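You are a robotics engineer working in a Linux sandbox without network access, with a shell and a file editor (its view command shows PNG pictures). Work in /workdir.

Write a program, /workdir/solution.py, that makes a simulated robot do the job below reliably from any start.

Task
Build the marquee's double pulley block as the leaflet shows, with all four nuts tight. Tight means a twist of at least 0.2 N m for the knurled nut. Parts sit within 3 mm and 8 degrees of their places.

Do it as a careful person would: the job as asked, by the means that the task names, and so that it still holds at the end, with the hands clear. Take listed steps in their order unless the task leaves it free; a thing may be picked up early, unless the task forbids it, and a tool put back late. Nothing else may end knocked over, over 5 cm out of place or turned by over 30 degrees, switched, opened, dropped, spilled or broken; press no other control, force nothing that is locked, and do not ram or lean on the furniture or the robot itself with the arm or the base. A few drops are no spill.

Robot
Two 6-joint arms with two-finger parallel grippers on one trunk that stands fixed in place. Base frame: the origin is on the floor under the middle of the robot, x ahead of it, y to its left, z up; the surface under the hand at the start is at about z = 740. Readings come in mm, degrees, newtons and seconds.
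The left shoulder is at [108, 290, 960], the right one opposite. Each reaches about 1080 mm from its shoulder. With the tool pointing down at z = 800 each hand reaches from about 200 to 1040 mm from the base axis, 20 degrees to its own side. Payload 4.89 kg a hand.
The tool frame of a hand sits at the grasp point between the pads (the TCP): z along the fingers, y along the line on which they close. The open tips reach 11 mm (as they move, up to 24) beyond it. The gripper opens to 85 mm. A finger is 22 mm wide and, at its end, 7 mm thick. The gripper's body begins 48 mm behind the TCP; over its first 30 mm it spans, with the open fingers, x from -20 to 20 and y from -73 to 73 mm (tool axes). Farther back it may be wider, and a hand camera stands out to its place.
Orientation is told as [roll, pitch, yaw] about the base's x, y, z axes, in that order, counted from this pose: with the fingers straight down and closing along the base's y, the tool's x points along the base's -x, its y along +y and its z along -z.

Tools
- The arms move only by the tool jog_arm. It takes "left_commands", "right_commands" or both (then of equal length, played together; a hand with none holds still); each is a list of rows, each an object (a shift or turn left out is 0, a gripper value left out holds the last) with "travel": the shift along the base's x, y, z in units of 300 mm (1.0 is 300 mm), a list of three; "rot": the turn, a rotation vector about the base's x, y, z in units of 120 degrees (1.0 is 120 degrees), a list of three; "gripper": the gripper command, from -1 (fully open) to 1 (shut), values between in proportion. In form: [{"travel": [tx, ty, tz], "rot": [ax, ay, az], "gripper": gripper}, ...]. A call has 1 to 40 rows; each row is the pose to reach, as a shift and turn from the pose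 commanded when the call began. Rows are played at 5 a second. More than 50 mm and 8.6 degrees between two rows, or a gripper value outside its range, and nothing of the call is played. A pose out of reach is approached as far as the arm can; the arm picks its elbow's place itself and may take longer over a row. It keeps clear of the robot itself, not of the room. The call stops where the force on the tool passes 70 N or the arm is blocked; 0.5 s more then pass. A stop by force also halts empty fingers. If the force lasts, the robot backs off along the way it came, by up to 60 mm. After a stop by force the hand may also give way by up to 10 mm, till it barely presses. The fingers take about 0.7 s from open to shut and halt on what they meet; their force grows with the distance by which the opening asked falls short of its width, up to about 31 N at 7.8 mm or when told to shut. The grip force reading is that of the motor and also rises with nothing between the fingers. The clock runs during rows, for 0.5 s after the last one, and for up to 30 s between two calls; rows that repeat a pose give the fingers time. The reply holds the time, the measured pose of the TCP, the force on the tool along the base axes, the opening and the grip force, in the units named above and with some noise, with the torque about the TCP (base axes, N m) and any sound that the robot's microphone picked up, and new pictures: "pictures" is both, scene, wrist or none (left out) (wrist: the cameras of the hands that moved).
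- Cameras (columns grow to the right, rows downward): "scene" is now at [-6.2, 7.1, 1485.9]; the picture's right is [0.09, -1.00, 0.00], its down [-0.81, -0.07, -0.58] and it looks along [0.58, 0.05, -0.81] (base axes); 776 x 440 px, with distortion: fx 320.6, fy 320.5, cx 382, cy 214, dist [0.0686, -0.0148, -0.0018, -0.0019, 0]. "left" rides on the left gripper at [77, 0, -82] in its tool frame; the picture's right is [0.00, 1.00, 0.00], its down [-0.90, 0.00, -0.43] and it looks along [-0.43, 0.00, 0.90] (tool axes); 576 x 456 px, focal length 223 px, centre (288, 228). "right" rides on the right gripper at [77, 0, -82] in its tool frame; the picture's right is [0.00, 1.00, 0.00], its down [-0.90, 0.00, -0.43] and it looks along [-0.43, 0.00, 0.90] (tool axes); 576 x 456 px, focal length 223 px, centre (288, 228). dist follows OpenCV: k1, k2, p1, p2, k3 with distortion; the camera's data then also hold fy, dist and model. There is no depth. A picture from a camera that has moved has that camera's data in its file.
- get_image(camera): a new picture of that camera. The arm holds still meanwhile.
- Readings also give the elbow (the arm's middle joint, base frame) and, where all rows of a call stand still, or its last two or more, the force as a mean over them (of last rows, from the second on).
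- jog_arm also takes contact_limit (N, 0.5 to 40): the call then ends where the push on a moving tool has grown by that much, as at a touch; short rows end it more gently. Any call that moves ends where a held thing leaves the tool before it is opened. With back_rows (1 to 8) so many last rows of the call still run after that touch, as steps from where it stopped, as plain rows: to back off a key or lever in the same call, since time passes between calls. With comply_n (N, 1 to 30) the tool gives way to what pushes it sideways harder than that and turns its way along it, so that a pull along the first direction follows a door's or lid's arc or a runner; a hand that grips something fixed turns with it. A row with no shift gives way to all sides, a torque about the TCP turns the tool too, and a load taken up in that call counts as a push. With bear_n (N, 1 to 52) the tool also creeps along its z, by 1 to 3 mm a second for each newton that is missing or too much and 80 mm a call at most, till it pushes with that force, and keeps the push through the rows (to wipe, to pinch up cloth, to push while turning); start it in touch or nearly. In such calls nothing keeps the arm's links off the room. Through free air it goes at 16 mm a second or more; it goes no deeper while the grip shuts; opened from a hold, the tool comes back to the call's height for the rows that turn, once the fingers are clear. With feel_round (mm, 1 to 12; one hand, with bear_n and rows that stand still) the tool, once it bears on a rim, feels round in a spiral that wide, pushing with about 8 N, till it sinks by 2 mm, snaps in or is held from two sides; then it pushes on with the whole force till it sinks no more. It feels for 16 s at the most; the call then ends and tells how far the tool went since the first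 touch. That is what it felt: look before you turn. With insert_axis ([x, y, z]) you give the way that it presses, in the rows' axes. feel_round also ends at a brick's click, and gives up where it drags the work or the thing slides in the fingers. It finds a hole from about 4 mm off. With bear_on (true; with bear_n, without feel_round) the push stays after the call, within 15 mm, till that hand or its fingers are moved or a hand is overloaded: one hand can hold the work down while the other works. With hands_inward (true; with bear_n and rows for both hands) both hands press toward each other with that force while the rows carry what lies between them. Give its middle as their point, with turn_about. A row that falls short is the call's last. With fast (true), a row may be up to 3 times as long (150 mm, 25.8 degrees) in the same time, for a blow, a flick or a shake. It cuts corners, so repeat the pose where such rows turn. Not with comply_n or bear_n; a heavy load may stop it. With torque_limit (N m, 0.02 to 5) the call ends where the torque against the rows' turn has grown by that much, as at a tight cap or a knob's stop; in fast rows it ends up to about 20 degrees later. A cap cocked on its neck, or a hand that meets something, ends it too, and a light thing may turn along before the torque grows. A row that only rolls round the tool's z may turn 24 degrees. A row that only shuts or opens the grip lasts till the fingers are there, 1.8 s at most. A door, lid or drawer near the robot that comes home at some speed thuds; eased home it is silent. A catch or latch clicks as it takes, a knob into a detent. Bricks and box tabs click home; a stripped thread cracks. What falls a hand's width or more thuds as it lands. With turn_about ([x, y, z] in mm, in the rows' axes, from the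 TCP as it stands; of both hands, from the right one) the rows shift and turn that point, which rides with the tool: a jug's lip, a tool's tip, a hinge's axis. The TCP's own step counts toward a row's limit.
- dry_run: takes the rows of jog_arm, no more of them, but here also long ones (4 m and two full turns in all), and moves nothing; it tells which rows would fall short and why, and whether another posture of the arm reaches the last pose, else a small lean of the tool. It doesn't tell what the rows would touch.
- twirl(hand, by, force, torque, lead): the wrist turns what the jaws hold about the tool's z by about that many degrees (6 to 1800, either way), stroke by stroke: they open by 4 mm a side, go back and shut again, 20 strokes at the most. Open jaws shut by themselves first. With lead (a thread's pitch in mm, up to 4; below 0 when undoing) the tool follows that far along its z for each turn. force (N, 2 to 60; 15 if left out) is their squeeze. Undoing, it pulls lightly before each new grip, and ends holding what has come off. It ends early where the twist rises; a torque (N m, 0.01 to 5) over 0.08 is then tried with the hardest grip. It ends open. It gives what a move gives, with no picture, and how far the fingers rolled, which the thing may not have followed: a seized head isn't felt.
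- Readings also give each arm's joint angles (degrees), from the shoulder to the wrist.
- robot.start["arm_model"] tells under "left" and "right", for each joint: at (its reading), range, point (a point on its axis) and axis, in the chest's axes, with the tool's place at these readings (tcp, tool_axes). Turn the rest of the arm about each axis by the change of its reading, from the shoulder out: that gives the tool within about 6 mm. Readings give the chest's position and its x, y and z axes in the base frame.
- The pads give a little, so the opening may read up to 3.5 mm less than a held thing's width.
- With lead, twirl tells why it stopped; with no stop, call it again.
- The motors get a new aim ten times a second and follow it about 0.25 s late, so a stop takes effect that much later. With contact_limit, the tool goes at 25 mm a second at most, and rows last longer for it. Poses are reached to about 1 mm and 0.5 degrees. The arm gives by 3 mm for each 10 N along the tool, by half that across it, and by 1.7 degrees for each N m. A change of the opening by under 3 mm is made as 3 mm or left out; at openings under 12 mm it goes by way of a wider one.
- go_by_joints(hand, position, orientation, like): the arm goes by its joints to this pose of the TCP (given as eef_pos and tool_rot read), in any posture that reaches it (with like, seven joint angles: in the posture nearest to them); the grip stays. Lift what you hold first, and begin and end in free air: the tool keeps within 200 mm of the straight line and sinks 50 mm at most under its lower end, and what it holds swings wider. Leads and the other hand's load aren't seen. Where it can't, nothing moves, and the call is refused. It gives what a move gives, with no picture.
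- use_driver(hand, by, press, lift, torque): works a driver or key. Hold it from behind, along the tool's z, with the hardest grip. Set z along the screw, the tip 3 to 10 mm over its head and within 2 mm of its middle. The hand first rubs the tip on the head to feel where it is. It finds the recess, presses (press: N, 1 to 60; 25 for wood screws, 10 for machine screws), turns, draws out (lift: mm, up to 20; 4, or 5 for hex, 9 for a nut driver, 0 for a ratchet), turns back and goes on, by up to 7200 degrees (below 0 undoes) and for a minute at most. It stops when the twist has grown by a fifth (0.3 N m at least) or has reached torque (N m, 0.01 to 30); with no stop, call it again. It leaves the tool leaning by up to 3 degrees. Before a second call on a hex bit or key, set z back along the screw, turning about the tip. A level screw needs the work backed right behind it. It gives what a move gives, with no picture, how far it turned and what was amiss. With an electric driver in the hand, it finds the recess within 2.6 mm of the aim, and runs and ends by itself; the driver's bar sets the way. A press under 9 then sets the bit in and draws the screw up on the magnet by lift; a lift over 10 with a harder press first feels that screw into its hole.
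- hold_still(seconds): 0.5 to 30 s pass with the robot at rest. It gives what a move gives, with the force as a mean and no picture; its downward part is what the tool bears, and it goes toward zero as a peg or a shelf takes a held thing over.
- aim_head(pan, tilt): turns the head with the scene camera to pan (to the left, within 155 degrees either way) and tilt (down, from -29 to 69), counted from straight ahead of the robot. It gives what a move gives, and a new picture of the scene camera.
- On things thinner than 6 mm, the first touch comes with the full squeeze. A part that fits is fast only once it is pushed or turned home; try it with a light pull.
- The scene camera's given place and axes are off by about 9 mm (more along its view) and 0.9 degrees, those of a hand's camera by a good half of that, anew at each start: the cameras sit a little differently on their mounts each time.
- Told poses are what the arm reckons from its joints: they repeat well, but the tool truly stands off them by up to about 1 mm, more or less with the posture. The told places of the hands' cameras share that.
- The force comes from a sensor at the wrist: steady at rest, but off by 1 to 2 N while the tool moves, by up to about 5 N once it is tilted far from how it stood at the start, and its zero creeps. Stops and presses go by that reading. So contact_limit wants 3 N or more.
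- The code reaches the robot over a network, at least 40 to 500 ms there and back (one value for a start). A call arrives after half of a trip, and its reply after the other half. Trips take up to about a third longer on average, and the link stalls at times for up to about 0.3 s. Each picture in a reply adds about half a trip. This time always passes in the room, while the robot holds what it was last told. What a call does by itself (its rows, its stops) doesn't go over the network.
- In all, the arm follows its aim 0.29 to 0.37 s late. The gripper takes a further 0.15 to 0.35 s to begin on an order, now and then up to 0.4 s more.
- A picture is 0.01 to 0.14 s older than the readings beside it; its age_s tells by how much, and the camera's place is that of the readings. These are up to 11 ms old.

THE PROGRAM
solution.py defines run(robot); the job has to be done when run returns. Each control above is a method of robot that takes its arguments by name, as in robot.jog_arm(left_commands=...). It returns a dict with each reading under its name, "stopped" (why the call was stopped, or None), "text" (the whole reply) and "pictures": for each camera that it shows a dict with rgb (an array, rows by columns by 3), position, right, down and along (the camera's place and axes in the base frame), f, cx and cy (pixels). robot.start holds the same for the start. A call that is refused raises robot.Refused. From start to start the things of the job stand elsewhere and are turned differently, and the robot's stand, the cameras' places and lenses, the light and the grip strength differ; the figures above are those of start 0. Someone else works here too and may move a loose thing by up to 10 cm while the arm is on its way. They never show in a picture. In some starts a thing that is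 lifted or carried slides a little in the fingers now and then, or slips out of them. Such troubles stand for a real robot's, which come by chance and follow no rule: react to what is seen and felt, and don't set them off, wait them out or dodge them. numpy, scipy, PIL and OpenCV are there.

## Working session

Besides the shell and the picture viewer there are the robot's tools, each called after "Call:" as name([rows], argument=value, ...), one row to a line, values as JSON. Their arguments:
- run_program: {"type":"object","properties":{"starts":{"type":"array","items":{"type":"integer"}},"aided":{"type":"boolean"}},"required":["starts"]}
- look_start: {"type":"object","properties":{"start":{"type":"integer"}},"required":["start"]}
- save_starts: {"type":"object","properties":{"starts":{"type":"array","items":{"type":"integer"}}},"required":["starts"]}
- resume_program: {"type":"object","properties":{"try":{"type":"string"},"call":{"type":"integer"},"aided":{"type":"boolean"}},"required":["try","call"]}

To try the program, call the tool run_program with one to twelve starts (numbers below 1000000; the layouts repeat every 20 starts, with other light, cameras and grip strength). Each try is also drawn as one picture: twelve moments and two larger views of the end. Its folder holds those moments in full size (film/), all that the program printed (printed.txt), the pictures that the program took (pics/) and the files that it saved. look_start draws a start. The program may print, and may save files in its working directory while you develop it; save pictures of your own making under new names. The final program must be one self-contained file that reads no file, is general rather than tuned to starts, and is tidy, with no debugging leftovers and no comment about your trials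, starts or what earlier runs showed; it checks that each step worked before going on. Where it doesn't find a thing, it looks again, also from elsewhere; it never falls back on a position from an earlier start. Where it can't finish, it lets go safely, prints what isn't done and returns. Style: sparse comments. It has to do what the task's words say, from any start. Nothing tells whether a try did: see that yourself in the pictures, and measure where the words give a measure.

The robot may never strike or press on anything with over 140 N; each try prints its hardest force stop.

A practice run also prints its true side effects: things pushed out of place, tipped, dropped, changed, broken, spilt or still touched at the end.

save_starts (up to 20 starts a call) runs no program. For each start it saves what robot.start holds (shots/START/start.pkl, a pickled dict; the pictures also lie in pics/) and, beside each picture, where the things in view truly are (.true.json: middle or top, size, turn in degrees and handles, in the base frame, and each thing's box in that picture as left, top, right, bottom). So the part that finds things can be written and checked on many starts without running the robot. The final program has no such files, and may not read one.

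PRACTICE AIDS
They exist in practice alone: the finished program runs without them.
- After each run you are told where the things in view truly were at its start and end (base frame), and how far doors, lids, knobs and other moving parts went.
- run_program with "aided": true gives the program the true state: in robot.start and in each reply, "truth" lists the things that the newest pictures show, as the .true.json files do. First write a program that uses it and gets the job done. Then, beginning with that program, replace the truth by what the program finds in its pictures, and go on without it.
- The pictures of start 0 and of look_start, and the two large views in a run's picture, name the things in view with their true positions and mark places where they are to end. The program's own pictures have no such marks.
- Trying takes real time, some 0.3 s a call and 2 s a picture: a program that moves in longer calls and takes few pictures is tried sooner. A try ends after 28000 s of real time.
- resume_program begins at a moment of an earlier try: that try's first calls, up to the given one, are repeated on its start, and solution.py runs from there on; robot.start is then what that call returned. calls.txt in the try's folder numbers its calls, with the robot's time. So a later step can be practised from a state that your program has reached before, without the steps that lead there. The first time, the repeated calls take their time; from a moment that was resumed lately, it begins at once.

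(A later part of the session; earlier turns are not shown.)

Call:
run_program(starts=[21,24,26,28,30,33,35,37])

```text
start 21: the program ran to its end; ended at 485 s after 249 calls; force stops 0; side effects: none; picture: runs/011_start21/film.png
truly, at the start (base frame, mm): bolted cheek middle [646.0, 46.0, 779.0], turned -180.0 degrees; axle sleeve middle [550.0, 279.0, 758.0], turned 17.0 degrees; axle sleeve middle [407.0, 19.0, 758.0], turned -106.0 degrees; large sheave middle [550.0, 144.0, 748.0], turned 118.0 degrees; small sheave middle [607.0, -67.0, 748.0], turned -122.0 degrees; spacer middle [684.0, 151.0, 748.0], turned -102.0 degrees; spacer middle [467.0, -298.0, 748.0], turned -165.0 degrees; large sheave middle [491.0, 39.0, 748.0], turned -166.0 degrees; small sheave middle [466.0, 172.0, 748.0], turned -121.0 degrees; spacer middle [505.0, -220.0, 748.0], turned 166.0 degrees; spacer middle [449.0, -241.0, 748.0], turned 37.0 degrees; eye plate middle [727.0, -295.0, 758.0], turned -94.0 degrees; drilled cheek middle [502.0, -106.0, 746.0], turned 8.0 degrees; knurled nut middle [456.0, -368.0, 747.0], turned -144.0 degrees; knurled nut middle [729.0, -26.0, 747.0], turned -119.0 degrees; knurled nut middle [355.0, -146.0, 747.0], turned -89.0 degrees
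truly, at the end (base frame, mm): bolted cheek middle [645.0, 46.0, 779.0], turned -180.0 degrees; axle sleeve middle [671.0, 46.0, 770.0], turned -4.0 degrees; axle sleeve middle [614.0, 46.0, 770.0], turned -116.0 degrees; large sheave middle [550.0, 144.0, 748.0], turned 118.0 degrees; small sheave middle [607.0, -67.0, 748.0], turned -122.0 degrees; spacer middle [562.0, 46.0, 760.0], turned 87.0 degrees; spacer middle [467.0, -298.0, 748.0], turned -165.0 degrees; large sheave middle [672.0, 46.0, 760.0], turned -156.0 degrees; small sheave middle [615.0, 46.0, 760.0], turned -131.0 degrees; spacer middle [505.0, -220.0, 748.0], turned 166.0 degrees; spacer middle [726.0, 47.0, 760.0], turned 88.0 degrees; eye plate middle [666.0, 46.0, 771.0], turned -180.0 degrees; drilled cheek middle [502.0, -106.0, 746.0], turned 8.0 degrees; knurled nut middle [456.0, -368.0, 747.0], turned -144.0 degrees; knurled nut middle [729.0, -26.0, 747.0], turned -119.0 degrees; knurled nut middle [355.0, -146.0, 747.0], turned -89.0 degrees
Trying again: the spacer is no longer where it was seen.
Trying again: the block isn't where it was.
Trying again: the block isn't where it was.
Trying again: the block isn't where it was.
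Trying again: the block isn't where it was.
Trying again: the block isn't where it was.
Trying again: the block isn't where it was.
Trying again: the block isn't where it was.
Stopped: the block isn't where it was.

start 24: the program ran to its end; ended at 390 s after 233 calls; force stops 0; side effects: none; picture: runs/011_start24/film.png
truly, at the start (base frame, mm): bolted cheek middle [587.0, -8.0, 779.0], turned -86.0 degrees; axle sleeve middle [761.0, 220.0, 758.0], turned 95.0 degrees; axle sleeve middle [473.0, 348.0, 758.0], turned -6.0 degrees; large sheave middle [676.0, 115.0, 748.0], turned -112.0 degrees; small sheave middle [535.0, 221.0, 748.0], turned -138.0 degrees; spacer middle [360.0, 67.0, 748.0], turned -40.0 degrees; spacer middle [409.0, 73.0, 748.0], turned -113.0 degrees; large sheave middle [714.0, 11.0, 748.0], turned 9.0 degrees; small sheave middle [458.0, 243.0, 748.0], turned -75.0 degrees; spacer middle [504.0, -25.0, 748.0], turned -4.0 degrees; spacer middle [693.0, -96.0, 748.0], turned -154.0 degrees; eye plate middle [544.0, -265.0, 758.0], turned -108.0 degrees; drilled cheek middle [393.0, -168.0, 749.0], turned 25.0 degrees; knurled nut middle [394.0, -64.0, 747.0], turned -124.0 degrees; knurled nut middle [449.0, -36.0, 747.0], turned -66.0 degrees; knurled nut middle [357.0, -363.0, 747.0], turned 90.0 degrees
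truly, at the end (base frame, mm): bolted cheek middle [587.0, -9.0, 779.0], turned -86.0 degrees; axle sleeve middle [589.0, -40.0, 770.0], turned 69.0 degrees; axle sleeve middle [585.0, 17.0, 770.0], turned -12.0 degrees; large sheave middle [676.0, 115.0, 748.0], turned -112.0 degrees; small sheave middle [590.0, -41.0, 760.0], turned -174.0 degrees; spacer middle [360.0, 67.0, 748.0], turned -40.0 degrees; large sheave middle [586.0, 17.0, 760.0], turned 3.0 degrees; small sheave middle [458.0, 243.0, 748.0], turned -75.0 degrees; spacer middle [593.0, -92.0, 760.0], turned -60.0 degrees; spacer middle [693.0, -96.0, 748.0], turned -154.0 degrees; eye plate middle [586.0, 12.0, 771.0], turned -87.0 degrees; drilled cheek middle [393.0, -168.0, 749.0], turned 25.0 degrees; knurled nut middle [394.0, -64.0, 747.0], turned -124.0 degrees; knurled nut middle [449.0, -36.0, 747.0], turned -66.0 degrees; knurled nut middle [357.0, -363.0, 747.0], turned 90.0 degrees; knurled nut middle [357.0, -105.0, 747.0], turned 125.0 degrees
Trying again: the block isn't where it was.
Trying again: the block isn't where it was.
Trying again: the block isn't where it was.
Trying again: the block isn't where it was.
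Trying again: the block isn't where it was.
Trying again: the block isn't where it was.
Trying again: the block isn't where it was.
Stopped: the block isn't where it was.

start 26: the program ran to its end; ended at 524 s after 245 calls; force stops 0; side effects: none; picture: runs/011_start26/film.png
truly, at the start (base frame, mm): bolted cheek middle [555.0, -43.0, 779.0], turned 4.0 degrees; axle sleeve middle [429.0, 284.0, 758.0], turned 167.0 degrees; axle sleeve middle [341.0, -54.0, 758.0], turned -4.0 degrees; large sheave middle [537.0, 289.0, 748.0], turned 89.0 degrees; small sheave middle [539.0, 385.0, 748.0], turned 178.0 degrees; spacer middle [299.0, 107.0, 748.0], turned -131.0 degrees; spacer middle [529.0, -177.0, 748.0], turned 39.0 degrees; large sheave middle [533.0, 81.0, 748.0], turned -55.0 degrees; small sheave middle [562.0, 157.0, 748.0], turned 95.0 degrees; spacer middle [360.0, 214.0, 748.0], turned 133.0 degrees; spacer middle [413.0, 112.0, 748.0], turned -14.0 degrees; eye plate middle [570.0, -334.0, 758.0], turned -112.0 degrees; drilled cheek middle [332.0, -189.0, 755.0], turned 107.0 degrees; knurled nut middle [340.0, 30.0, 747.0], turned -66.0 degrees; knurled nut middle [337.0, -423.0, 747.0], turned -170.0 degrees; knurled nut middle [355.0, -157.0, 747.0], turned 147.0 degrees
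truly, at the end (base frame, mm): bolted cheek middle [555.0, -43.0, 779.0], turned 4.0 degrees; axle sleeve middle [530.0, -45.0, 770.0], turned 131.0 degrees; axle sleeve middle [587.0, -41.0, 770.0], turned -20.0 degrees; large sheave middle [530.0, -46.0, 760.0], turned 53.0 degrees; small sheave middle [587.0, -41.0, 760.0], turned 143.0 degrees; spacer middle [639.0, -37.0, 760.0], turned -177.0 degrees; spacer middle [475.0, -49.0, 760.0], turned -96.0 degrees; large sheave middle [511.0, 132.0, 748.0], turned -56.0 degrees; small sheave middle [562.0, 157.0, 748.0], turned 95.0 degrees; spacer middle [360.0, 214.0, 748.0], turned 133.0 degrees; spacer middle [413.0, 112.0, 748.0], turned -14.0 degrees; eye plate middle [535.0, -45.0, 771.0], turned 4.0 degrees; drilled cheek middle [332.0, -189.0, 755.0], turned 107.0 degrees; knurled nut middle [340.0, 30.0, 747.0], turned -66.0 degrees; knurled nut middle [337.0, -423.0, 747.0], turned -170.0 degrees; knurled nut middle [355.0, -157.0, 747.0], turned 147.0 degrees
Trying again: the large sheave is no longer where it was seen.
Trying again: the block isn't where it was.
Trying again: the block isn't where it was.
Trying again: the block isn't where it was.
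Trying again: the block isn't where it was.
Trying again: the block isn't where it was.
Trying again: the block isn't where it was.
Trying again: the block isn't where it was.
Stopped: the block isn't where it was.

start 28: the program ran to its end; ended at 412 s after 240 calls; force stops 0; side effects: none; picture: runs/011_start28/film.png
truly, at the start (base frame, mm): bolted cheek middle [450.0, 266.0, 779.0], turned -94.0 degrees; axle sleeve middle [561.0, 170.0, 758.0], turned -41.0 degrees; axle sleeve middle [589.0, 226.0, 758.0], turned 158.0 degrees; large sheave middle [550.0, 364.0, 748.0], turned 168.0 degrees; small sheave middle [615.0, 98.0, 748.0], turned -136.0 degrees; spacer middle [314.0, 305.0, 748.0], turned -175.0 degrees; spacer middle [268.0, 172.0, 748.0], turned -104.0 degrees; large sheave middle [480.0, 101.0, 748.0], turned 32.0 degrees; small sheave middle [533.0, 547.0, 748.0], turned 116.0 degrees; spacer middle [411.0, 98.0, 748.0], turned 33.0 degrees; spacer middle [545.0, 283.0, 748.0], turned -85.0 degrees; eye plate middle [538.0, -112.0, 758.0], turned -79.0 degrees; drilled cheek middle [399.0, -161.0, 750.0], turned -164.0 degrees; knurled nut middle [351.0, -70.0, 747.0], turned -154.0 degrees; knurled nut middle [374.0, 20.0, 747.0], turned 4.0 degrees; knurled nut middle [274.0, 88.0, 747.0], turned -137.0 degrees
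truly, at the end (base frame, mm): bolted cheek middle [450.0, 265.0, 779.0], turned -94.0 degrees; axle sleeve middle [452.0, 291.0, 770.0], turned -26.0 degrees; axle sleeve middle [447.0, 234.0, 770.0], turned 125.0 degrees; large sheave middle [550.0, 364.0, 748.0], turned 168.0 degrees; small sheave middle [615.0, 98.0, 748.0], turned -136.0 degrees; spacer middle [268.0, 172.0, 748.0], turned -104.0 degrees; large sheave middle [452.0, 291.0, 760.0], turned 77.0 degrees; small sheave middle [447.0, 235.0, 760.0], turned 31.0 degrees; spacer middle [411.0, 98.0, 748.0], turned 33.0 degrees; eye plate middle [452.0, 286.0, 771.0], turned -94.0 degrees; drilled cheek middle [399.0, -161.0, 750.0], turned -164.0 degrees; knurled nut middle [351.0, -70.0, 747.0], turned -154.0 degrees; knurled nut middle [374.0, 20.0, 747.0], turned 4.0 degrees; knurled nut middle [274.0, 88.0, 747.0], turned -137.0 degrees; knurled nut middle [277.0, -9.0, 747.0], turned -66.0 degrees
Trying again: the block isn't where it was.
Trying again: the block isn't where it was.
Trying again: the block isn't where it was.
Trying again: the block isn't where it was.
Trying again: the block isn't where it was.
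Trying again: the block isn't where it was.
Trying again: the block isn't where it was.
Stopped: the block isn't where it was.

start 30: the program ran to its end; ended at 465 s after 259 calls; force stops 0; side effects: none; picture: runs/011_start30/film.png
truly, at the start (base frame, mm): bolted cheek middle [609.0, 205.0, 779.0], turned -176.0 degrees; axle sleeve middle [472.0, 469.0, 758.0], turned -165.0 degrees; axle sleeve middle [428.0, 110.0, 758.0], turned -81.0 degrees; large sheave middle [771.0, 107.0, 748.0], turned 87.0 degrees; small sheave middle [399.0, 187.0, 748.0], turned 149.0 degrees; spacer middle [416.0, -17.0, 748.0], turned -16.0 degrees; spacer middle [526.0, 322.0, 748.0], turned -118.0 degrees; large sheave middle [638.0, 309.0, 748.0], turned -154.0 degrees; small sheave middle [764.0, 389.0, 748.0], turned -121.0 degrees; spacer middle [472.0, 401.0, 748.0], turned -4.0 degrees; spacer middle [694.0, 85.0, 748.0], turned 137.0 degrees; eye plate middle [739.0, -139.0, 758.0], turned -95.0 degrees; drilled cheek middle [517.0, -22.0, 746.0], turned 94.0 degrees; knurled nut middle [489.0, -189.0, 747.0], turned -108.0 degrees; knurled nut middle [538.0, -306.0, 747.0], turned -100.0 degrees; knurled nut middle [443.0, -86.0, 747.0], turned -141.0 degrees
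truly, at the end (base frame, mm): bolted cheek middle [609.0, 206.0, 779.0], turned -176.0 degrees; axle sleeve middle [579.0, 203.0, 770.0], turned 160.0 degrees; axle sleeve middle [635.0, 208.0, 770.0], turned -66.0 degrees; large sheave middle [771.0, 107.0, 748.0], turned 87.0 degrees; small sheave middle [579.0, 204.0, 760.0], turned 163.0 degrees; spacer middle [416.0, -17.0, 748.0], turned -16.0 degrees; spacer middle [526.0, 322.0, 748.0], turned -118.0 degrees; large sheave middle [635.0, 207.0, 760.0], turned -160.0 degrees; small sheave middle [765.0, 389.0, 748.0], turned -116.0 degrees; spacer middle [527.0, 200.0, 760.0], turned 171.0 degrees; eye plate middle [630.0, 207.0, 771.0], turned -176.0 degrees; drilled cheek middle [517.0, -22.0, 746.0], turned 94.0 degrees; knurled nut middle [489.0, -189.0, 747.0], turned -108.0 degrees; knurled nut middle [538.0, -306.0, 747.0], turned -100.0 degrees; knurled nut middle [443.0, -86.0, 747.0], turned -141.0 degrees; knurled nut middle [667.0, 18.0, 747.0], turned 172.0 degrees
Trying again: the large sheave isn't on its seat.
Trying again: the left hand was stopped on its way (stopped in row 6 (left hand): the held thing left the tool; the commanded pose is now the measured one).
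Trying again: the block isn't where it was.
Trying again: the block isn't where it was.
Trying again: the block isn't where it was.
Trying again: the block isn't where it was.
Trying again: the block isn't where it was.
Trying again: the block isn't where it was.
Trying again: the block isn't where it was.
Stopped: the block isn't where it was.

start 33: the program ran to its end; ended at 466 s after 281 calls; force stops 0; side effects: none; picture: runs/011_start33/film.png
truly, at the start (base frame, mm): bolted cheek middle [558.0, 282.0, 779.0], turned 104.0 degrees; axle sleeve middle [469.0, 452.0, 758.0], turned -83.0 degrees; axle sleeve middle [760.0, 325.0, 758.0], turned 141.0 degrees; large sheave middle [681.0, 318.0, 748.0], turned -75.0 degrees; small sheave middle [512.0, 109.0, 748.0], turned -141.0 degrees; spacer middle [394.0, 250.0, 748.0], turned 75.0 degrees; spacer middle [399.0, 132.0, 748.0], turned 27.0 degrees; large sheave middle [456.0, 245.0, 748.0], turned 100.0 degrees; small sheave middle [675.0, 212.0, 748.0], turned -70.0 degrees; spacer middle [575.0, 16.0, 748.0], turned 69.0 degrees; spacer middle [582.0, 124.0, 748.0], turned 161.0 degrees; eye plate middle [584.0, -217.0, 758.0], turned -75.0 degrees; drilled cheek middle [702.0, 48.0, 746.0], turned -90.0 degrees; knurled nut middle [369.0, -99.0, 747.0], turned 67.0 degrees; knurled nut middle [462.0, -33.0, 747.0], turned -6.0 degrees; knurled nut middle [367.0, -44.0, 747.0], turned 84.0 degrees
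truly, at the end (base frame, mm): bolted cheek middle [559.0, 281.0, 779.0], turned 103.0 degrees; axle sleeve middle [552.0, 311.0, 770.0], turned -48.0 degrees; axle sleeve middle [566.0, 256.0, 770.0], turned 114.0 degrees; large sheave middle [566.0, 256.0, 760.0], turned -91.0 degrees; small sheave middle [553.0, 312.0, 760.0], turned -59.0 degrees; spacer middle [394.0, 250.0, 748.0], turned 75.0 degrees; large sheave middle [456.0, 245.0, 748.0], turned 100.0 degrees; small sheave middle [675.0, 212.0, 748.0], turned -70.0 degrees; spacer middle [582.0, 124.0, 748.0], turned 161.0 degrees; eye plate middle [564.0, 261.0, 771.0], turned 103.0 degrees; drilled cheek middle [702.0, 48.0, 746.0], turned -90.0 degrees; knurled nut middle [369.0, -99.0, 747.0], turned 67.0 degrees; knurled nut middle [462.0, -33.0, 747.0], turned -6.0 degrees; knurled nut middle [367.0, -44.0, 747.0], turned 84.0 degrees; knurled nut middle [363.0, -210.0, 747.0], turned 140.0 degrees; plate rest middle [542.0, -241.0, 748.0], turned -75.0 degrees
Trying again: the block isn't where it was.
Trying again: the block isn't where it was.
Trying again: the block isn't where it was.
Trying again: the block isn't where it was.
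Trying again: the block isn't where it was.
Trying again: the block isn't where it was.
Trying again: the block isn't where it was.
Stopped: the block isn't where it was.

start 35: the program ran to its end; ended at 398 s after 242 calls; force stops 0; side effects: none; picture: runs/011_start35/film.png
truly, at the start (base frame, mm): bolted cheek middle [628.0, 204.0, 779.0], turned 159.0 degrees; axle sleeve middle [479.0, 217.0, 758.0], turned -179.0 degrees; axle sleeve middle [462.0, 328.0, 758.0], turned 130.0 degrees; large sheave middle [751.0, 377.0, 748.0], turned 145.0 degrees; small sheave middle [532.0, 357.0, 748.0], turned -67.0 degrees; spacer middle [513.0, -74.0, 748.0], turned 154.0 degrees; spacer middle [667.0, 91.0, 748.0], turned -84.0 degrees; large sheave middle [427.0, 239.0, 748.0], turned -178.0 degrees; small sheave middle [527.0, 75.0, 748.0], turned -6.0 degrees; spacer middle [486.0, -26.0, 748.0], turned -177.0 degrees; spacer middle [557.0, -208.0, 749.0], turned 9.0 degrees; eye plate middle [714.0, -246.0, 758.0], turned -107.0 degrees; drilled cheek middle [549.0, -181.0, 759.0], turned -178.0 degrees; knurled nut middle [690.0, -19.0, 747.0], turned -116.0 degrees; knurled nut middle [526.0, -327.0, 747.0], turned -162.0 degrees; knurled nut middle [451.0, 134.0, 747.0], turned 88.0 degrees
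truly, at the end (base frame, mm): bolted cheek middle [629.0, 203.0, 779.0], turned 159.0 degrees; axle sleeve middle [653.0, 194.0, 770.0], turned 180.0 degrees; axle sleeve middle [600.0, 214.0, 770.0], turned 110.0 degrees; large sheave middle [654.0, 193.0, 760.0], turned 124.0 degrees; small sheave middle [601.0, 214.0, 760.0], turned -99.0 degrees; spacer middle [513.0, -74.0, 748.0], turned 154.0 degrees; large sheave middle [427.0, 239.0, 748.0], turned -178.0 degrees; small sheave middle [527.0, 75.0, 748.0], turned -6.0 degrees; spacer middle [552.0, 233.0, 760.0], turned 2.0 degrees; spacer middle [557.0, -208.0, 748.0], turned 9.0 degrees; eye plate middle [649.0, 196.0, 771.0], turned 159.0 degrees; drilled cheek middle [549.0, -181.0, 759.0], turned -178.0 degrees; knurled nut middle [690.0, -19.0, 747.0], turned -116.0 degrees; knurled nut middle [526.0, -327.0, 747.0], turned -162.0 degrees; knurled nut middle [451.0, 134.0, 747.0], turned 88.0 degrees; knurled nut middle [597.0, 59.0, 747.0], turned 135.0 degrees
Trying again: the small sheave is no longer where it was seen.
Trying again: the block isn't where it was.
Trying again: the block isn't where it was.
Trying again: the block isn't where it was.
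Trying again: the block isn't where it was.
Trying again: the block isn't where it was.
Trying again: the block isn't where it was.
Trying again: the block isn't where it was.
Stopped: the block isn't where it was.

start 37: the program ran to its end; ended at 965 s after 510 calls; force stops 0; side effects: none; picture: runs/011_start37/film.png
truly, at the start (base frame, mm): bolted cheek middle [701.0, 47.0, 779.0], turned -32.0 degrees; axle sleeve middle [413.0, -73.0, 758.0], turned 58.0 degrees; axle sleeve middle [622.0, 431.0, 758.0], turned 173.0 degrees; large sheave middle [705.0, 364.0, 748.0], turned 33.0 degrees; small sheave middle [471.0, 221.0, 748.0], turned 158.0 degrees; spacer middle [707.0, 260.0, 748.0], turned -159.0 degrees; spacer middle [458.0, 287.0, 748.0], turned 169.0 degrees; large sheave middle [634.0, 207.0, 748.0], turned 40.0 degrees; small sheave middle [474.0, 103.0, 748.0], turned -50.0 degrees; spacer middle [542.0, 139.0, 748.0], turned -89.0 degrees; spacer middle [427.0, -236.0, 748.0], turned 1.0 degrees; eye plate middle [731.0, -226.0, 758.0], turned -81.0 degrees; drilled cheek middle [542.0, -100.0, 756.0], turned 180.0 degrees; knurled nut middle [492.0, -169.0, 747.0], turned 151.0 degrees; knurled nut middle [394.0, -31.0, 747.0], turned 104.0 degrees; knurled nut middle [414.0, -379.0, 747.0], turned 152.0 degrees
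truly, at the end (base frame, mm): bolted cheek middle [702.0, 47.0, 779.0], turned -32.0 degrees; axle sleeve middle [679.0, 61.0, 770.0], turned 77.0 degrees; axle sleeve middle [824.0, 219.0, 748.0], turned 53.0 degrees; large sheave middle [705.0, 364.0, 748.0], turned 33.0 degrees; small sheave middle [471.0, 221.0, 748.0], turned 158.0 degrees; spacer middle [707.0, 260.0, 748.0], turned -159.0 degrees; spacer middle [458.0, 287.0, 748.0], turned 169.0 degrees; large sheave middle [634.0, 207.0, 748.0], turned 40.0 degrees; small sheave middle [474.0, 103.0, 748.0], turned -50.0 degrees; spacer middle [542.0, 139.0, 748.0], turned -89.0 degrees; spacer middle [427.0, -236.0, 748.0], turned 1.0 degrees; eye plate middle [731.0, -226.0, 758.0], turned -81.0 degrees; drilled cheek middle [586.0, 14.0, 746.0], turned 149.0 degrees; knurled nut middle [492.0, -169.0, 747.0], turned 151.0 degrees; knurled nut middle [394.0, -31.0, 747.0], turned 104.0 degrees; knurled nut middle [414.0, -379.0, 747.0], turned 152.0 degrees
Trying again: the axle sleeve doesn't sit in the fingers as it should.
Trying again: no axle sleeve is to be seen.
Trying again: no axle sleeve is to be seen.
Trying again: no axle sleeve is to be seen.
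Trying again: no axle sleeve is to be seen.
Trying again: no axle sleeve is to be seen.
Trying again: no axle sleeve is to be seen.
Stopped: no axle sleeve is to be seen.
```

```bash
cd /workdir; ls; wc -l src/*.py; cat cfg.json; ls tries 2>/dev/null | tail -30
```

```text
__pycache__
cal004.pkl
cfg.json
dev.py
geo.py
lg
mk.py
mont.py
off.py
pics
rec.py
runs
shots
solution.py
src
start0
sv.py
t1.py
t2.py
t3.py
t4.py
t5.py
t6.py
t7.py
t8.py
t9.py
tr.py
  238 src/a_shapes.py
  176 src/b_view.py
  119 src/c_find.py
  122 src/d_bench.py
  118 src/e_arm.py
  531 src/f_build.py
 1304 total
{}
```

```bash
cd /workdir; cat src/a_shapes.py src/b_view.py
```

```text
"""Builds the double pulley block of the leaflet. Units: mm, degrees, N, N m."""
import copy
from functools import lru_cache

import cv2
import numpy as np
from scipy import fft, ndimage
from scipy.spatial.transform import Rotation

TABLE_Z = 740.0
BOLTS = (-55.0, 0.0, 57.0, 109.0)
BOLT_R, BOLT_TOP = 3.9, 77.0
DOWN = np.diag([-1.0, 1.0, -1.0, 1.0])
CAMERA_AT = np.array([77.0, 0.0, -82.0])
OPPONENT = np.array([[0.3, 0.5, 0.2], [1, -1, 0], [0.5, 0.5, -1]], np.float32)


# ---------------------------------------------------------------- geometry

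def frame(at=(0, 0, 0), yaw=0.0, pitch=0.0, roll=0.0):
    pose = np.eye(4)
    pose[:3, :3] = Rotation.from_euler("xyz", [roll, pitch, yaw], degrees=True).as_matrix()
    pose[:3, 3] = at
    return pose


def nudge(step):
    pose = frame(step[:3])
    pose[:3, :3] = Rotation.from_rotvec(step[3:], degrees=True).as_matrix()
    return pose


def as_step(pose):
    return np.r_[pose[:3, 3], Rotation.from_matrix(pose[:3, :3]).as_rotvec(degrees=True)]


def inverse(pose):
    return np.linalg.inv(pose)


def carry(pose, points):
    return np.asarray(points, float) @ pose[:3, :3].T + pose[:3, 3]


def raised(pose, dz):
    return frame((0, 0, dz)) @ pose


def yaw_of(pose):
    return np.degrees(np.arctan2(-pose[0, 1], pose[1, 1]))


def tilt_of(pose):
    return np.degrees(np.arccos(min(1.0, abs(pose[2, 2]))))


def apart(a, b):
    return np.linalg.norm(a[:2, 3] - b[:2, 3])


def wrap(angle):
    return (angle + 180.0) % 360.0 - 180.0


def arc(x, r, z, angles):
    """Edge samples, as rows of a point and its tangent."""
    c, s = np.cos(angles), np.sin(angles)
    return np.c_[x + r * c, r * s, z + 0 * c, -s, c, 0 * c]


def circle(x, r, z, n):
    return arc(x, r, z, np.arange(n) * 2 * np.pi / n)


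def segment(a, b, n):
    a, b = np.array(a, float), np.array(b, float)
    points = a + np.linspace(0.04, 0.96, n)[:, None] * (b - a)
    return np.c_[points, np.tile((b - a) / np.linalg.norm(b - a), (n, 1))]


class Kind:
    """A flat part: the hull of some discs (x, radius) on its x axis, with holes."""

    def __init__(self, name, discs, holes, height):
        self.name, self.discs, self.holes, self.height = name, np.array(discs, float), holes, height
        self.round = len(discs) == 1
        self.radius = self.discs[:, 1].max()
        self.span = (abs(self.discs[:, 0]) + self.discs[:, 1]).max()
        outline = [circle(0, self.radius, height, 36)] if self.round else self._outline()
        self.rims = np.vstack(outline + [circle(x, r, height, 24 if self.round else 14) for x, r in holes])

    def _outline(self):
        ends = np.linspace(-1.3, 1.3, 14)
        parts = [arc(*self.discs[0], self.height, np.pi + ends), arc(*self.discs[-1], self.height, ends)]
        for (xa, ra), (xb, rb) in zip(self.discs, self.discs[1:]):
            c = (ra - rb) / (xb - xa)
            for s in np.sqrt(1 - c * c) * np.array([1, -1]):
                parts.append(segment((xa + ra * c, ra * s, self.height), (xb + rb * c, rb * s, self.height), 20))
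        return parts

    def half_width(self, x):
        return np.interp(x, *self.discs.T)

    def outside(self, points):
        """Distance of points in the part's frame from its outline, below 0 within."""
        x = np.clip(points[..., 0], self.discs[0, 0], self.discs[-1, 0])
        return np.hypot(points[..., 0] - x, points[..., 1]) - self.half_width(x)

    def face(self):
        """Points well within the top face."""
        if self.round:
            return circle(0, (self.radius + self.holes[0][1]) / 2, self.height, 24)[:, :3]
        x = np.linspace(self.discs[0, 0] + 12, self.discs[-1, 0], 24)
        return np.c_[x, (self.half_width(x) - 6) * (-1) ** np.arange(24), self.height + 0 * x]


CHEEK_OUTLINE = [(-55, 18), (0, 31), (109, 16)]
BASE = Kind("bolted cheek", CHEEK_OUTLINE, [], 12.0)
CHEEK = Kind("drilled cheek", CHEEK_OUTLINE, [(x, 4.2) for x in BOLTS], 12.0)
PLATE = Kind("eye plate", [(-95, 20), (0, 31), (109, 16)], [(-95, 11), *zip(BOLTS, (4.4, 8.4, 8.4, 4.4))], 4.0)
SLEEVE = Kind("axle sleeve", [(0, 7.9)], [(0, 4.3)], 36.2)
LARGE = Kind("large sheave", [(0, 28)], [(0, 8.15)], 15.5)
SMALL = Kind("small sheave", [(0, 20)], [(0, 8.15)], 15.5)
SPACER = Kind("spacer", [(0, 9.95)], [(0, 4.3)], 16.7)
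NUT = Kind("knurled nut", [(0, 13.1)], [(0, 4.1)], 15.0)
RINGS = (SLEEVE, LARGE, SMALL, SPACER, NUT)
# the eye plate's rest, in the frame of the plate as it lies on it
REST = (((-65, 99), (-131, 39), (-16, -10)), ((-46, -36), (-131, 39), (-16, 0)), ((70, 80), (-131, 39), (-16, 0)))


class Solid:
    def __init__(self, pose):
        self.pose = pose

    def distance(self, points):
        """Rough distance of points from the solid, below 0 within; depth gives the same in its own frame."""
        return self.depth(carry(inverse(self.pose), points))


class Thing(Solid):
    """A part at a pose; score and share tell how well it fitted its pictures and how much of it showed."""

    def __init__(self, kind, pose, score=0.0):
        super().__init__(pose)
        self.kind, self.score, self.share = kind, score, 1.0

    def at(self, pose):
        twin = copy.copy(self)
        twin.pose = pose
        return twin

    def edges(self, eye):
        return self.kind.rims

    def depth(self, p):
        return np.maximum(self.kind.outside(p), np.maximum(-p[..., 2], p[..., 2] - self.kind.height))


class Block(Thing):
    """The bolted cheek with the parts that sit on it, their poses in its frame."""

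    def __init__(self, pose):
        super().__init__(BASE, pose)
        self.parts = []

    def edges(self, eye):
        rows = [BASE.rims] + [part.kind.rims + np.r_[part.pose[:3, 3], 0, 0, 0] for part in self.parts]
        for x in BOLTS:
            toward = np.arctan2(eye[1], eye[0] - x)
            spread = np.arccos(min(1.0, BOLT_R / np.hypot(eye[1], eye[0] - x)))
            for px, py in arc(x, BOLT_R, 0, toward + np.array([spread, -spread]))[:, :2]:
                rows += [segment((px, py, 18), (px, py, 62), 8), segment((px, py, 63), (px, py, 75), 6)]
            rows.append(arc(x, 3.2, BOLT_TOP, toward + np.pi + np.linspace(-1, 1, 6)))
        rows = np.vstack(rows)
        return rows[self.depth(rays(rows[:, :3], eye)).min(1) > -0.3]

    def depth(self, p):
        bolts = [np.maximum(np.hypot(p[..., 0] - x, p[..., 1]) - BOLT_R, p[..., 2] - BOLT_TOP) for x in BOLTS]
        return np.min([super().depth(p)] + bolts + [part.distance(p) for part in self.parts], 0)


class Boxes(Solid):
    def __init__(self, pose, limits):
        super().__init__(pose)
        self.limits = np.array(limits, float)

    def depth(self, p):
        return np.min([np.maximum(box[:, 0] - p, p - box[:, 1]).max(-1) for box in self.limits], 0)


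class Leaflet(Solid):
    """A tent card whose front foot runs along its y axis."""

    def __init__(self, pose, half_width):
        super().__init__(pose)
        self.half_width = half_width

    def depth(self, p):
        return np.max([0.42 * p[..., 2] - 0.91 * p[..., 0], abs(p[..., 1]) - self.half_width, p[..., 2] - 280], 0)


def rays(points, eye):
    ways = (eye - points) / np.linalg.norm(eye - points, axis=1, keepdims=True)
    return points[:, None] + ways[:, None] * np.arange(2.0, 110.0, 2.5)[:, None]


def tip_reach(width):
    """How far the finger tips stand beyond the TCP at this opening."""
    return np.sqrt(57.15 ** 2 - (width / 2 - 5.5) ** 2) - 32.6


def box_skin(limits, step):
    axes = [np.linspace(low, high, int((high - low) / step) + 2) for low, high in limits]
    grid = np.stack(np.meshgrid(*axes, indexing="ij"), -1)
    skin = np.ones(grid.shape[:3], bool)
    skin[1:-1, 1:-1, :-1] = False
    return grid[skin]


def hand_boxes(width):
    """The fingers, body, camera and wrist at this opening, in the tool frame."""
    y, tip = width / 2, tip_reach(width)
    finger = [((-11, 11), (y, y + 8), (tip - 18, tip)), ((-11, 11), (y, y + 16), (tip - 38, tip - 18)),
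              ((-18, 18), (y, y + 30), (-48, tip - 38))]
    return finger + [(x, (-high, -low), z) for x, (low, high), z in finger] + [
        ((-38, 38), (-73, 73), (-110, -48)), ((38, 102), (-25, 25), (-110, -62)), ((-48, 48), (-48, 48), (-280, -110))]


@lru_cache
def hand_points(width):
    return np.vstack([box_skin(box, 6 if box[2][0] > -60 else 18) for box in hand_boxes(width)])


def clearance(tool, width, solids, most):
    points = carry(tool, hand_points(width))
    return min([most] + [s.distance(points).min() for s in solids if s.distance(tool[:3, 3]) < 200])


# ---------------------------------------------------------------- pictures

class View:
    """A picture of a hand camera. Its pose follows the arm's present camera mount."""

    def __init__(self, arm, picture):
        self.arm, self.tool, self.width = arm, arm.pose.copy(), arm.width
        self.load = arm.held and arm.held.at(arm.pose @ arm.held.pose)
        self.told = frame(carry(self.tool, CAMERA_AT))
        axes = np.array([picture["right"], picture["down"], picture["along"]]).T
        self.told[:3, :3] = Rotation.from_matrix(axes).as_matrix()
        self.f = picture["f"]
        self.centre = np.array([picture["cx"], picture["cy"]]) - 0.5
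        self.rgb = cv2.GaussianBlur(np.asarray(picture["rgb"], np.float32), (0, 0), 0.7)
        self.colour = self.rgb @ OPPONENT.T
        self.clear = self._beside_hand()
        r, g, b = self.rgb[self.clear > 0].T
        green = (g > 1.08 * r) & (g > 1.08 * b)
        self.table = np.percentile(np.c_[r, g, b][green], 60, axis=0) if green.sum() > 500 else np.array([85, 120, 85.])

    @property
    def pose(self):
        return self.told @ self.arm.mount

    def project(self, points):
        p = carry(inverse(self.pose), points)
        return p[..., :2] / np.maximum(p[..., 2:], 1.0) * self.f + self.centre

    def _beside_hand(self):
        clear = np.zeros(self.rgb.shape[:2], np.uint8)
        clear[1:-1, 1:-1] = 1
        y, tip = self.width / 2, tip_reach(self.width)
        pad = [(11, y, tip), (11, y + 8, tip), (11, y, tip - 40), (8, y + 14, tip - 20), (8, y + 14, tip - 40)]
        link = [(14, y + 2, tip - 38), (14, y + 28, tip - 46), (20, 8, -64), (14, 73, -55), (20, y + 2, tip - 46)]
        body = [(10, 0, -48), (10, 73, -48), (40, 0, -80), (40, 73, -80)]
        for corners in (pad, link, body):
            for side in (1, -1):
                points = np.vstack([np.array(corners) * (sx, side, 1) for sx in (1, -1)])
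                outline = cv2.convexHull(self.project(carry(self.tool, points)).round().astype(np.int32))
                cv2.fillConvexPoly(clear, outline, 0)
        return cv2.erode(clear, np.ones((5, 5), np.uint8))

    @staticmethod
    def read(image, pixels, how=cv2.INTER_LINEAR):
        grid = np.clip(pixels, -9, 9999).astype(np.float32)
        if grid.ndim == 2:
            return cv2.remap(image, grid[None], None, how)[0]
        return cv2.remap(image, grid, None, how)

    def shows(self, points):
        return self.read(self.clear, self.project(points), cv2.INTER_NEAREST) > 0

    def tint(self, points):
        """Brightness, redness and blueness at these points, as logarithms over the table's."""
        r, g, b = np.moveaxis(np.log((self.read(self.rgb, self.project(points)) + 4) / (self.table + 4)), -1, 0)
        return np.stack([g, r - g, b - g], -1)

    def edge_field(self, grid):
        """Edge directions over a grid of points, as doubled angles of a length up to 1."""
        plan = self.read(self.colour, self.project(grid))
        gx = cv2.Sobel(plan, -1, 0, 1, scale=0.125)
        gy = cv2.Sobel(plan, -1, 1, 0, scale=0.125)
        floor = 1.0 + 0.025 * cv2.blur(plan[..., 0], (5, 5))
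        field = ((gx + 1j * gy) ** 2).sum(-1) / ((gx * gx + gy * gy).sum(-1) + floor ** 2)
        return field * ndimage.minimum_filter(self.shows(grid), 3)


def level_grid(centre, half, z, cell):
    steps = np.arange(-int(half / cell), int(half / cell) + 1) * cell
    x, y = np.meshgrid(centre[0] + steps, centre[1] + steps, indexing="ij")
    return np.stack([x, y, z + 0 * x], -1)


def match(view, kind, centre, reach, foot, yaws=None, most=6):
    """The best matches of a level part's edges within reach of a point, its foot at that height."""
    cell = 0.8 if kind.radius < 15 else 1.2 if kind.round else 3.0
    border = int(kind.span / cell) + 2
    grid = level_grid(centre, reach + border * cell, foot + kind.height, cell)
    size = (fft.next_fast_len(len(grid)),) * 2
    spectrum = fft.fft2(view.edge_field(grid).astype(np.complex64), size)
    if yaws is None:
        yaws = [0.0] if kind.round else np.arange(0.0, 360.0, 4.0)
    scores = []
    for yaw in yaws:
        spots = (carry(frame(yaw=yaw), kind.rims[:, :3])[:, :2] / cell).round().astype(int)
        ways = -((kind.rims[:, 3] + 1j * kind.rims[:, 4]) * np.exp(1j * np.radians(yaw))) ** 2
        template = np.zeros(size, np.complex64)
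        np.add.at(template, tuple(spots.T), ways / len(ways))
        score = fft.ifft2(spectrum * fft.fft2(template).conj()).real
        scores.append(score[border:len(grid) - border, border:len(grid) - border])
    best, turn = np.max(scores, 0), np.argmax(scores, 0)
    peaks = np.argwhere((best == ndimage.maximum_filter(best, int(2 * kind.radius / cell))) & (best > 0.2))
    peaks = sorted(map(tuple, peaks), key=lambda p: -best[p])[:most]
    return [Thing(kind, frame((*grid[i + border, j + border, :2], foot), yaws[turn[i, j]]), best[i, j])
            for i, j in peaks]


class Trace:
    """The edges of a thing as measured in one view, sought within some pixels of where they should be."""

    def __init__(self, view, thing, within, others=()):
        self.view, self.thing, self.within = view, thing, within
        eye = view.pose[:3, 3]
        rows = thing.edges(carry(inverse(thing.pose), eye))
        points, tangents = carry(thing.pose, rows[:, :3]), rows[:, 3:] @ thing.pose[:3, :3].T
        shown = view.shows(points)
        if view.load and thing.kind is not view.load.kind:
            others = [*others, view.load]
        for other in others:
            shown &= other.distance(rays(points, eye)).min(1) > -0.3
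        self.share = shown.mean()
        if not shown.any():
            shown[0] = True
        points, tangents = points[shown], tangents[shown]
        pixels = view.project(points)
        along = view.project(points + 0.1 * tangents) - pixels
        along /= np.linalg.norm(along, axis=1, keepdims=True) + 1e-9
        self.normals = np.c_[-along[:, 1], along[:, 0]]
        steps = np.arange(-within - 1, within + 1.01, 0.5)
        line = pixels[:, None] + steps[:, None] * self.normals[:, None]
        profile = sum(view.read(view.colour, line + k * along[:, None], cv2.INTER_CUBIC) for k in (-0.7, 0, 0.7)) / 3
        slope = np.linalg.norm(profile[:, 2:] - profile[:, :-2], axis=2)
        steps, middle = steps[2:-2], slope[:, 1:-1]
        peaks = middle * ((middle >= slope[:, :-2]) & (middle > slope[:, 2:]))
        i, k = np.arange(len(points)), (np.sqrt(peaks) * np.exp(-0.6 * (steps / within) ** 2)).argmax(1)
        a, b, c = slope[i, k], slope[i, k + 1], slope[i, k + 2]
        offset = steps[k] + np.clip(0.25 * (a - c) / np.minimum(a - 2 * b + c, -1e-6), -0.5, 0.5)
        floor = 1.0 + 0.02 * abs(profile[..., 0]).mean(1)
        self.weights = np.clip(peaks[i, k] / floor / 2 - 0.5, 0, 1) * (self.share > 0)
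        self.found = pixels + offset[:, None] * self.normals
        self.points = carry(inverse(thing.pose), points)

    def misses(self):
        return ((self.found - self.view.project(carry(self.thing.pose, self.points))) * self.normals).sum(1)

    def quality(self):
        return np.mean((abs(self.misses()) < 0.9) & (self.weights > 0.1))

    def slopes(self):
        """How the edges shift in the picture with a nudge of the thing, and with one of the camera."""
        to_camera = inverse(self.view.pose) @ self.thing.pose
        p = carry(to_camera, self.points)
        depth = np.maximum(p[:, 2:], 1.0)
        g = np.c_[self.normals, -(self.normals * p[:, :2] / depth).sum(1)] * self.view.f / depth
        h = g @ to_camera[:3, :3]
        return np.c_[h, np.radians(np.cross(self.points, h))], -np.c_[g, np.radians(np.cross(p, g))]

    def trust(self, misses):
        return self.weights / (1 + (4 * misses / self.within) ** 2) / (0.4 * self.within) ** 2


LYING = (30, 30, 0.5, 0.05, 0.05, 20)
STANDING = (30, 30, 0.05, 0.01, 0.01, 0.01)
LOOSE = (30, 30, 20, 15, 15, 20)
WIDE = (7, 5, 4, 3, 2, 1.5, 1.5)
NARROW = (2, 1.5, 1.5)


def refine(thing, views, freedom, others=(), ranges=(4, 3, 2, 1.5, 1.5)):
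    """A copy of the thing fitted to the edges; freedom is the spread allowed along and about its axes."""
    fitted = thing.at(thing.pose)
    stiffness = 1 / np.square(np.array(freedom, float))
    for within in ranges:
        traces = [Trace(view, fitted, within, others) for view in views]
        for _ in range(2):
            lhs, rhs = np.diag(stiffness), -stiffness * as_step(inverse(thing.pose) @ fitted.pose)
            for trace in traces:
                misses, slopes = trace.misses(), trace.slopes()[0]
                weighted = slopes.T * trace.trust(misses)
                lhs, rhs = lhs + weighted @ slopes, rhs + weighted @ misses
            fitted.pose = fitted.pose @ nudge(np.linalg.solve(lhs, rhs))
    fitted.share = max(trace.share for trace in traces)
    fitted.score = np.average([t.quality() for t in traces], weights=[t.share + 1e-6 for t in traces])
    return fitted
```

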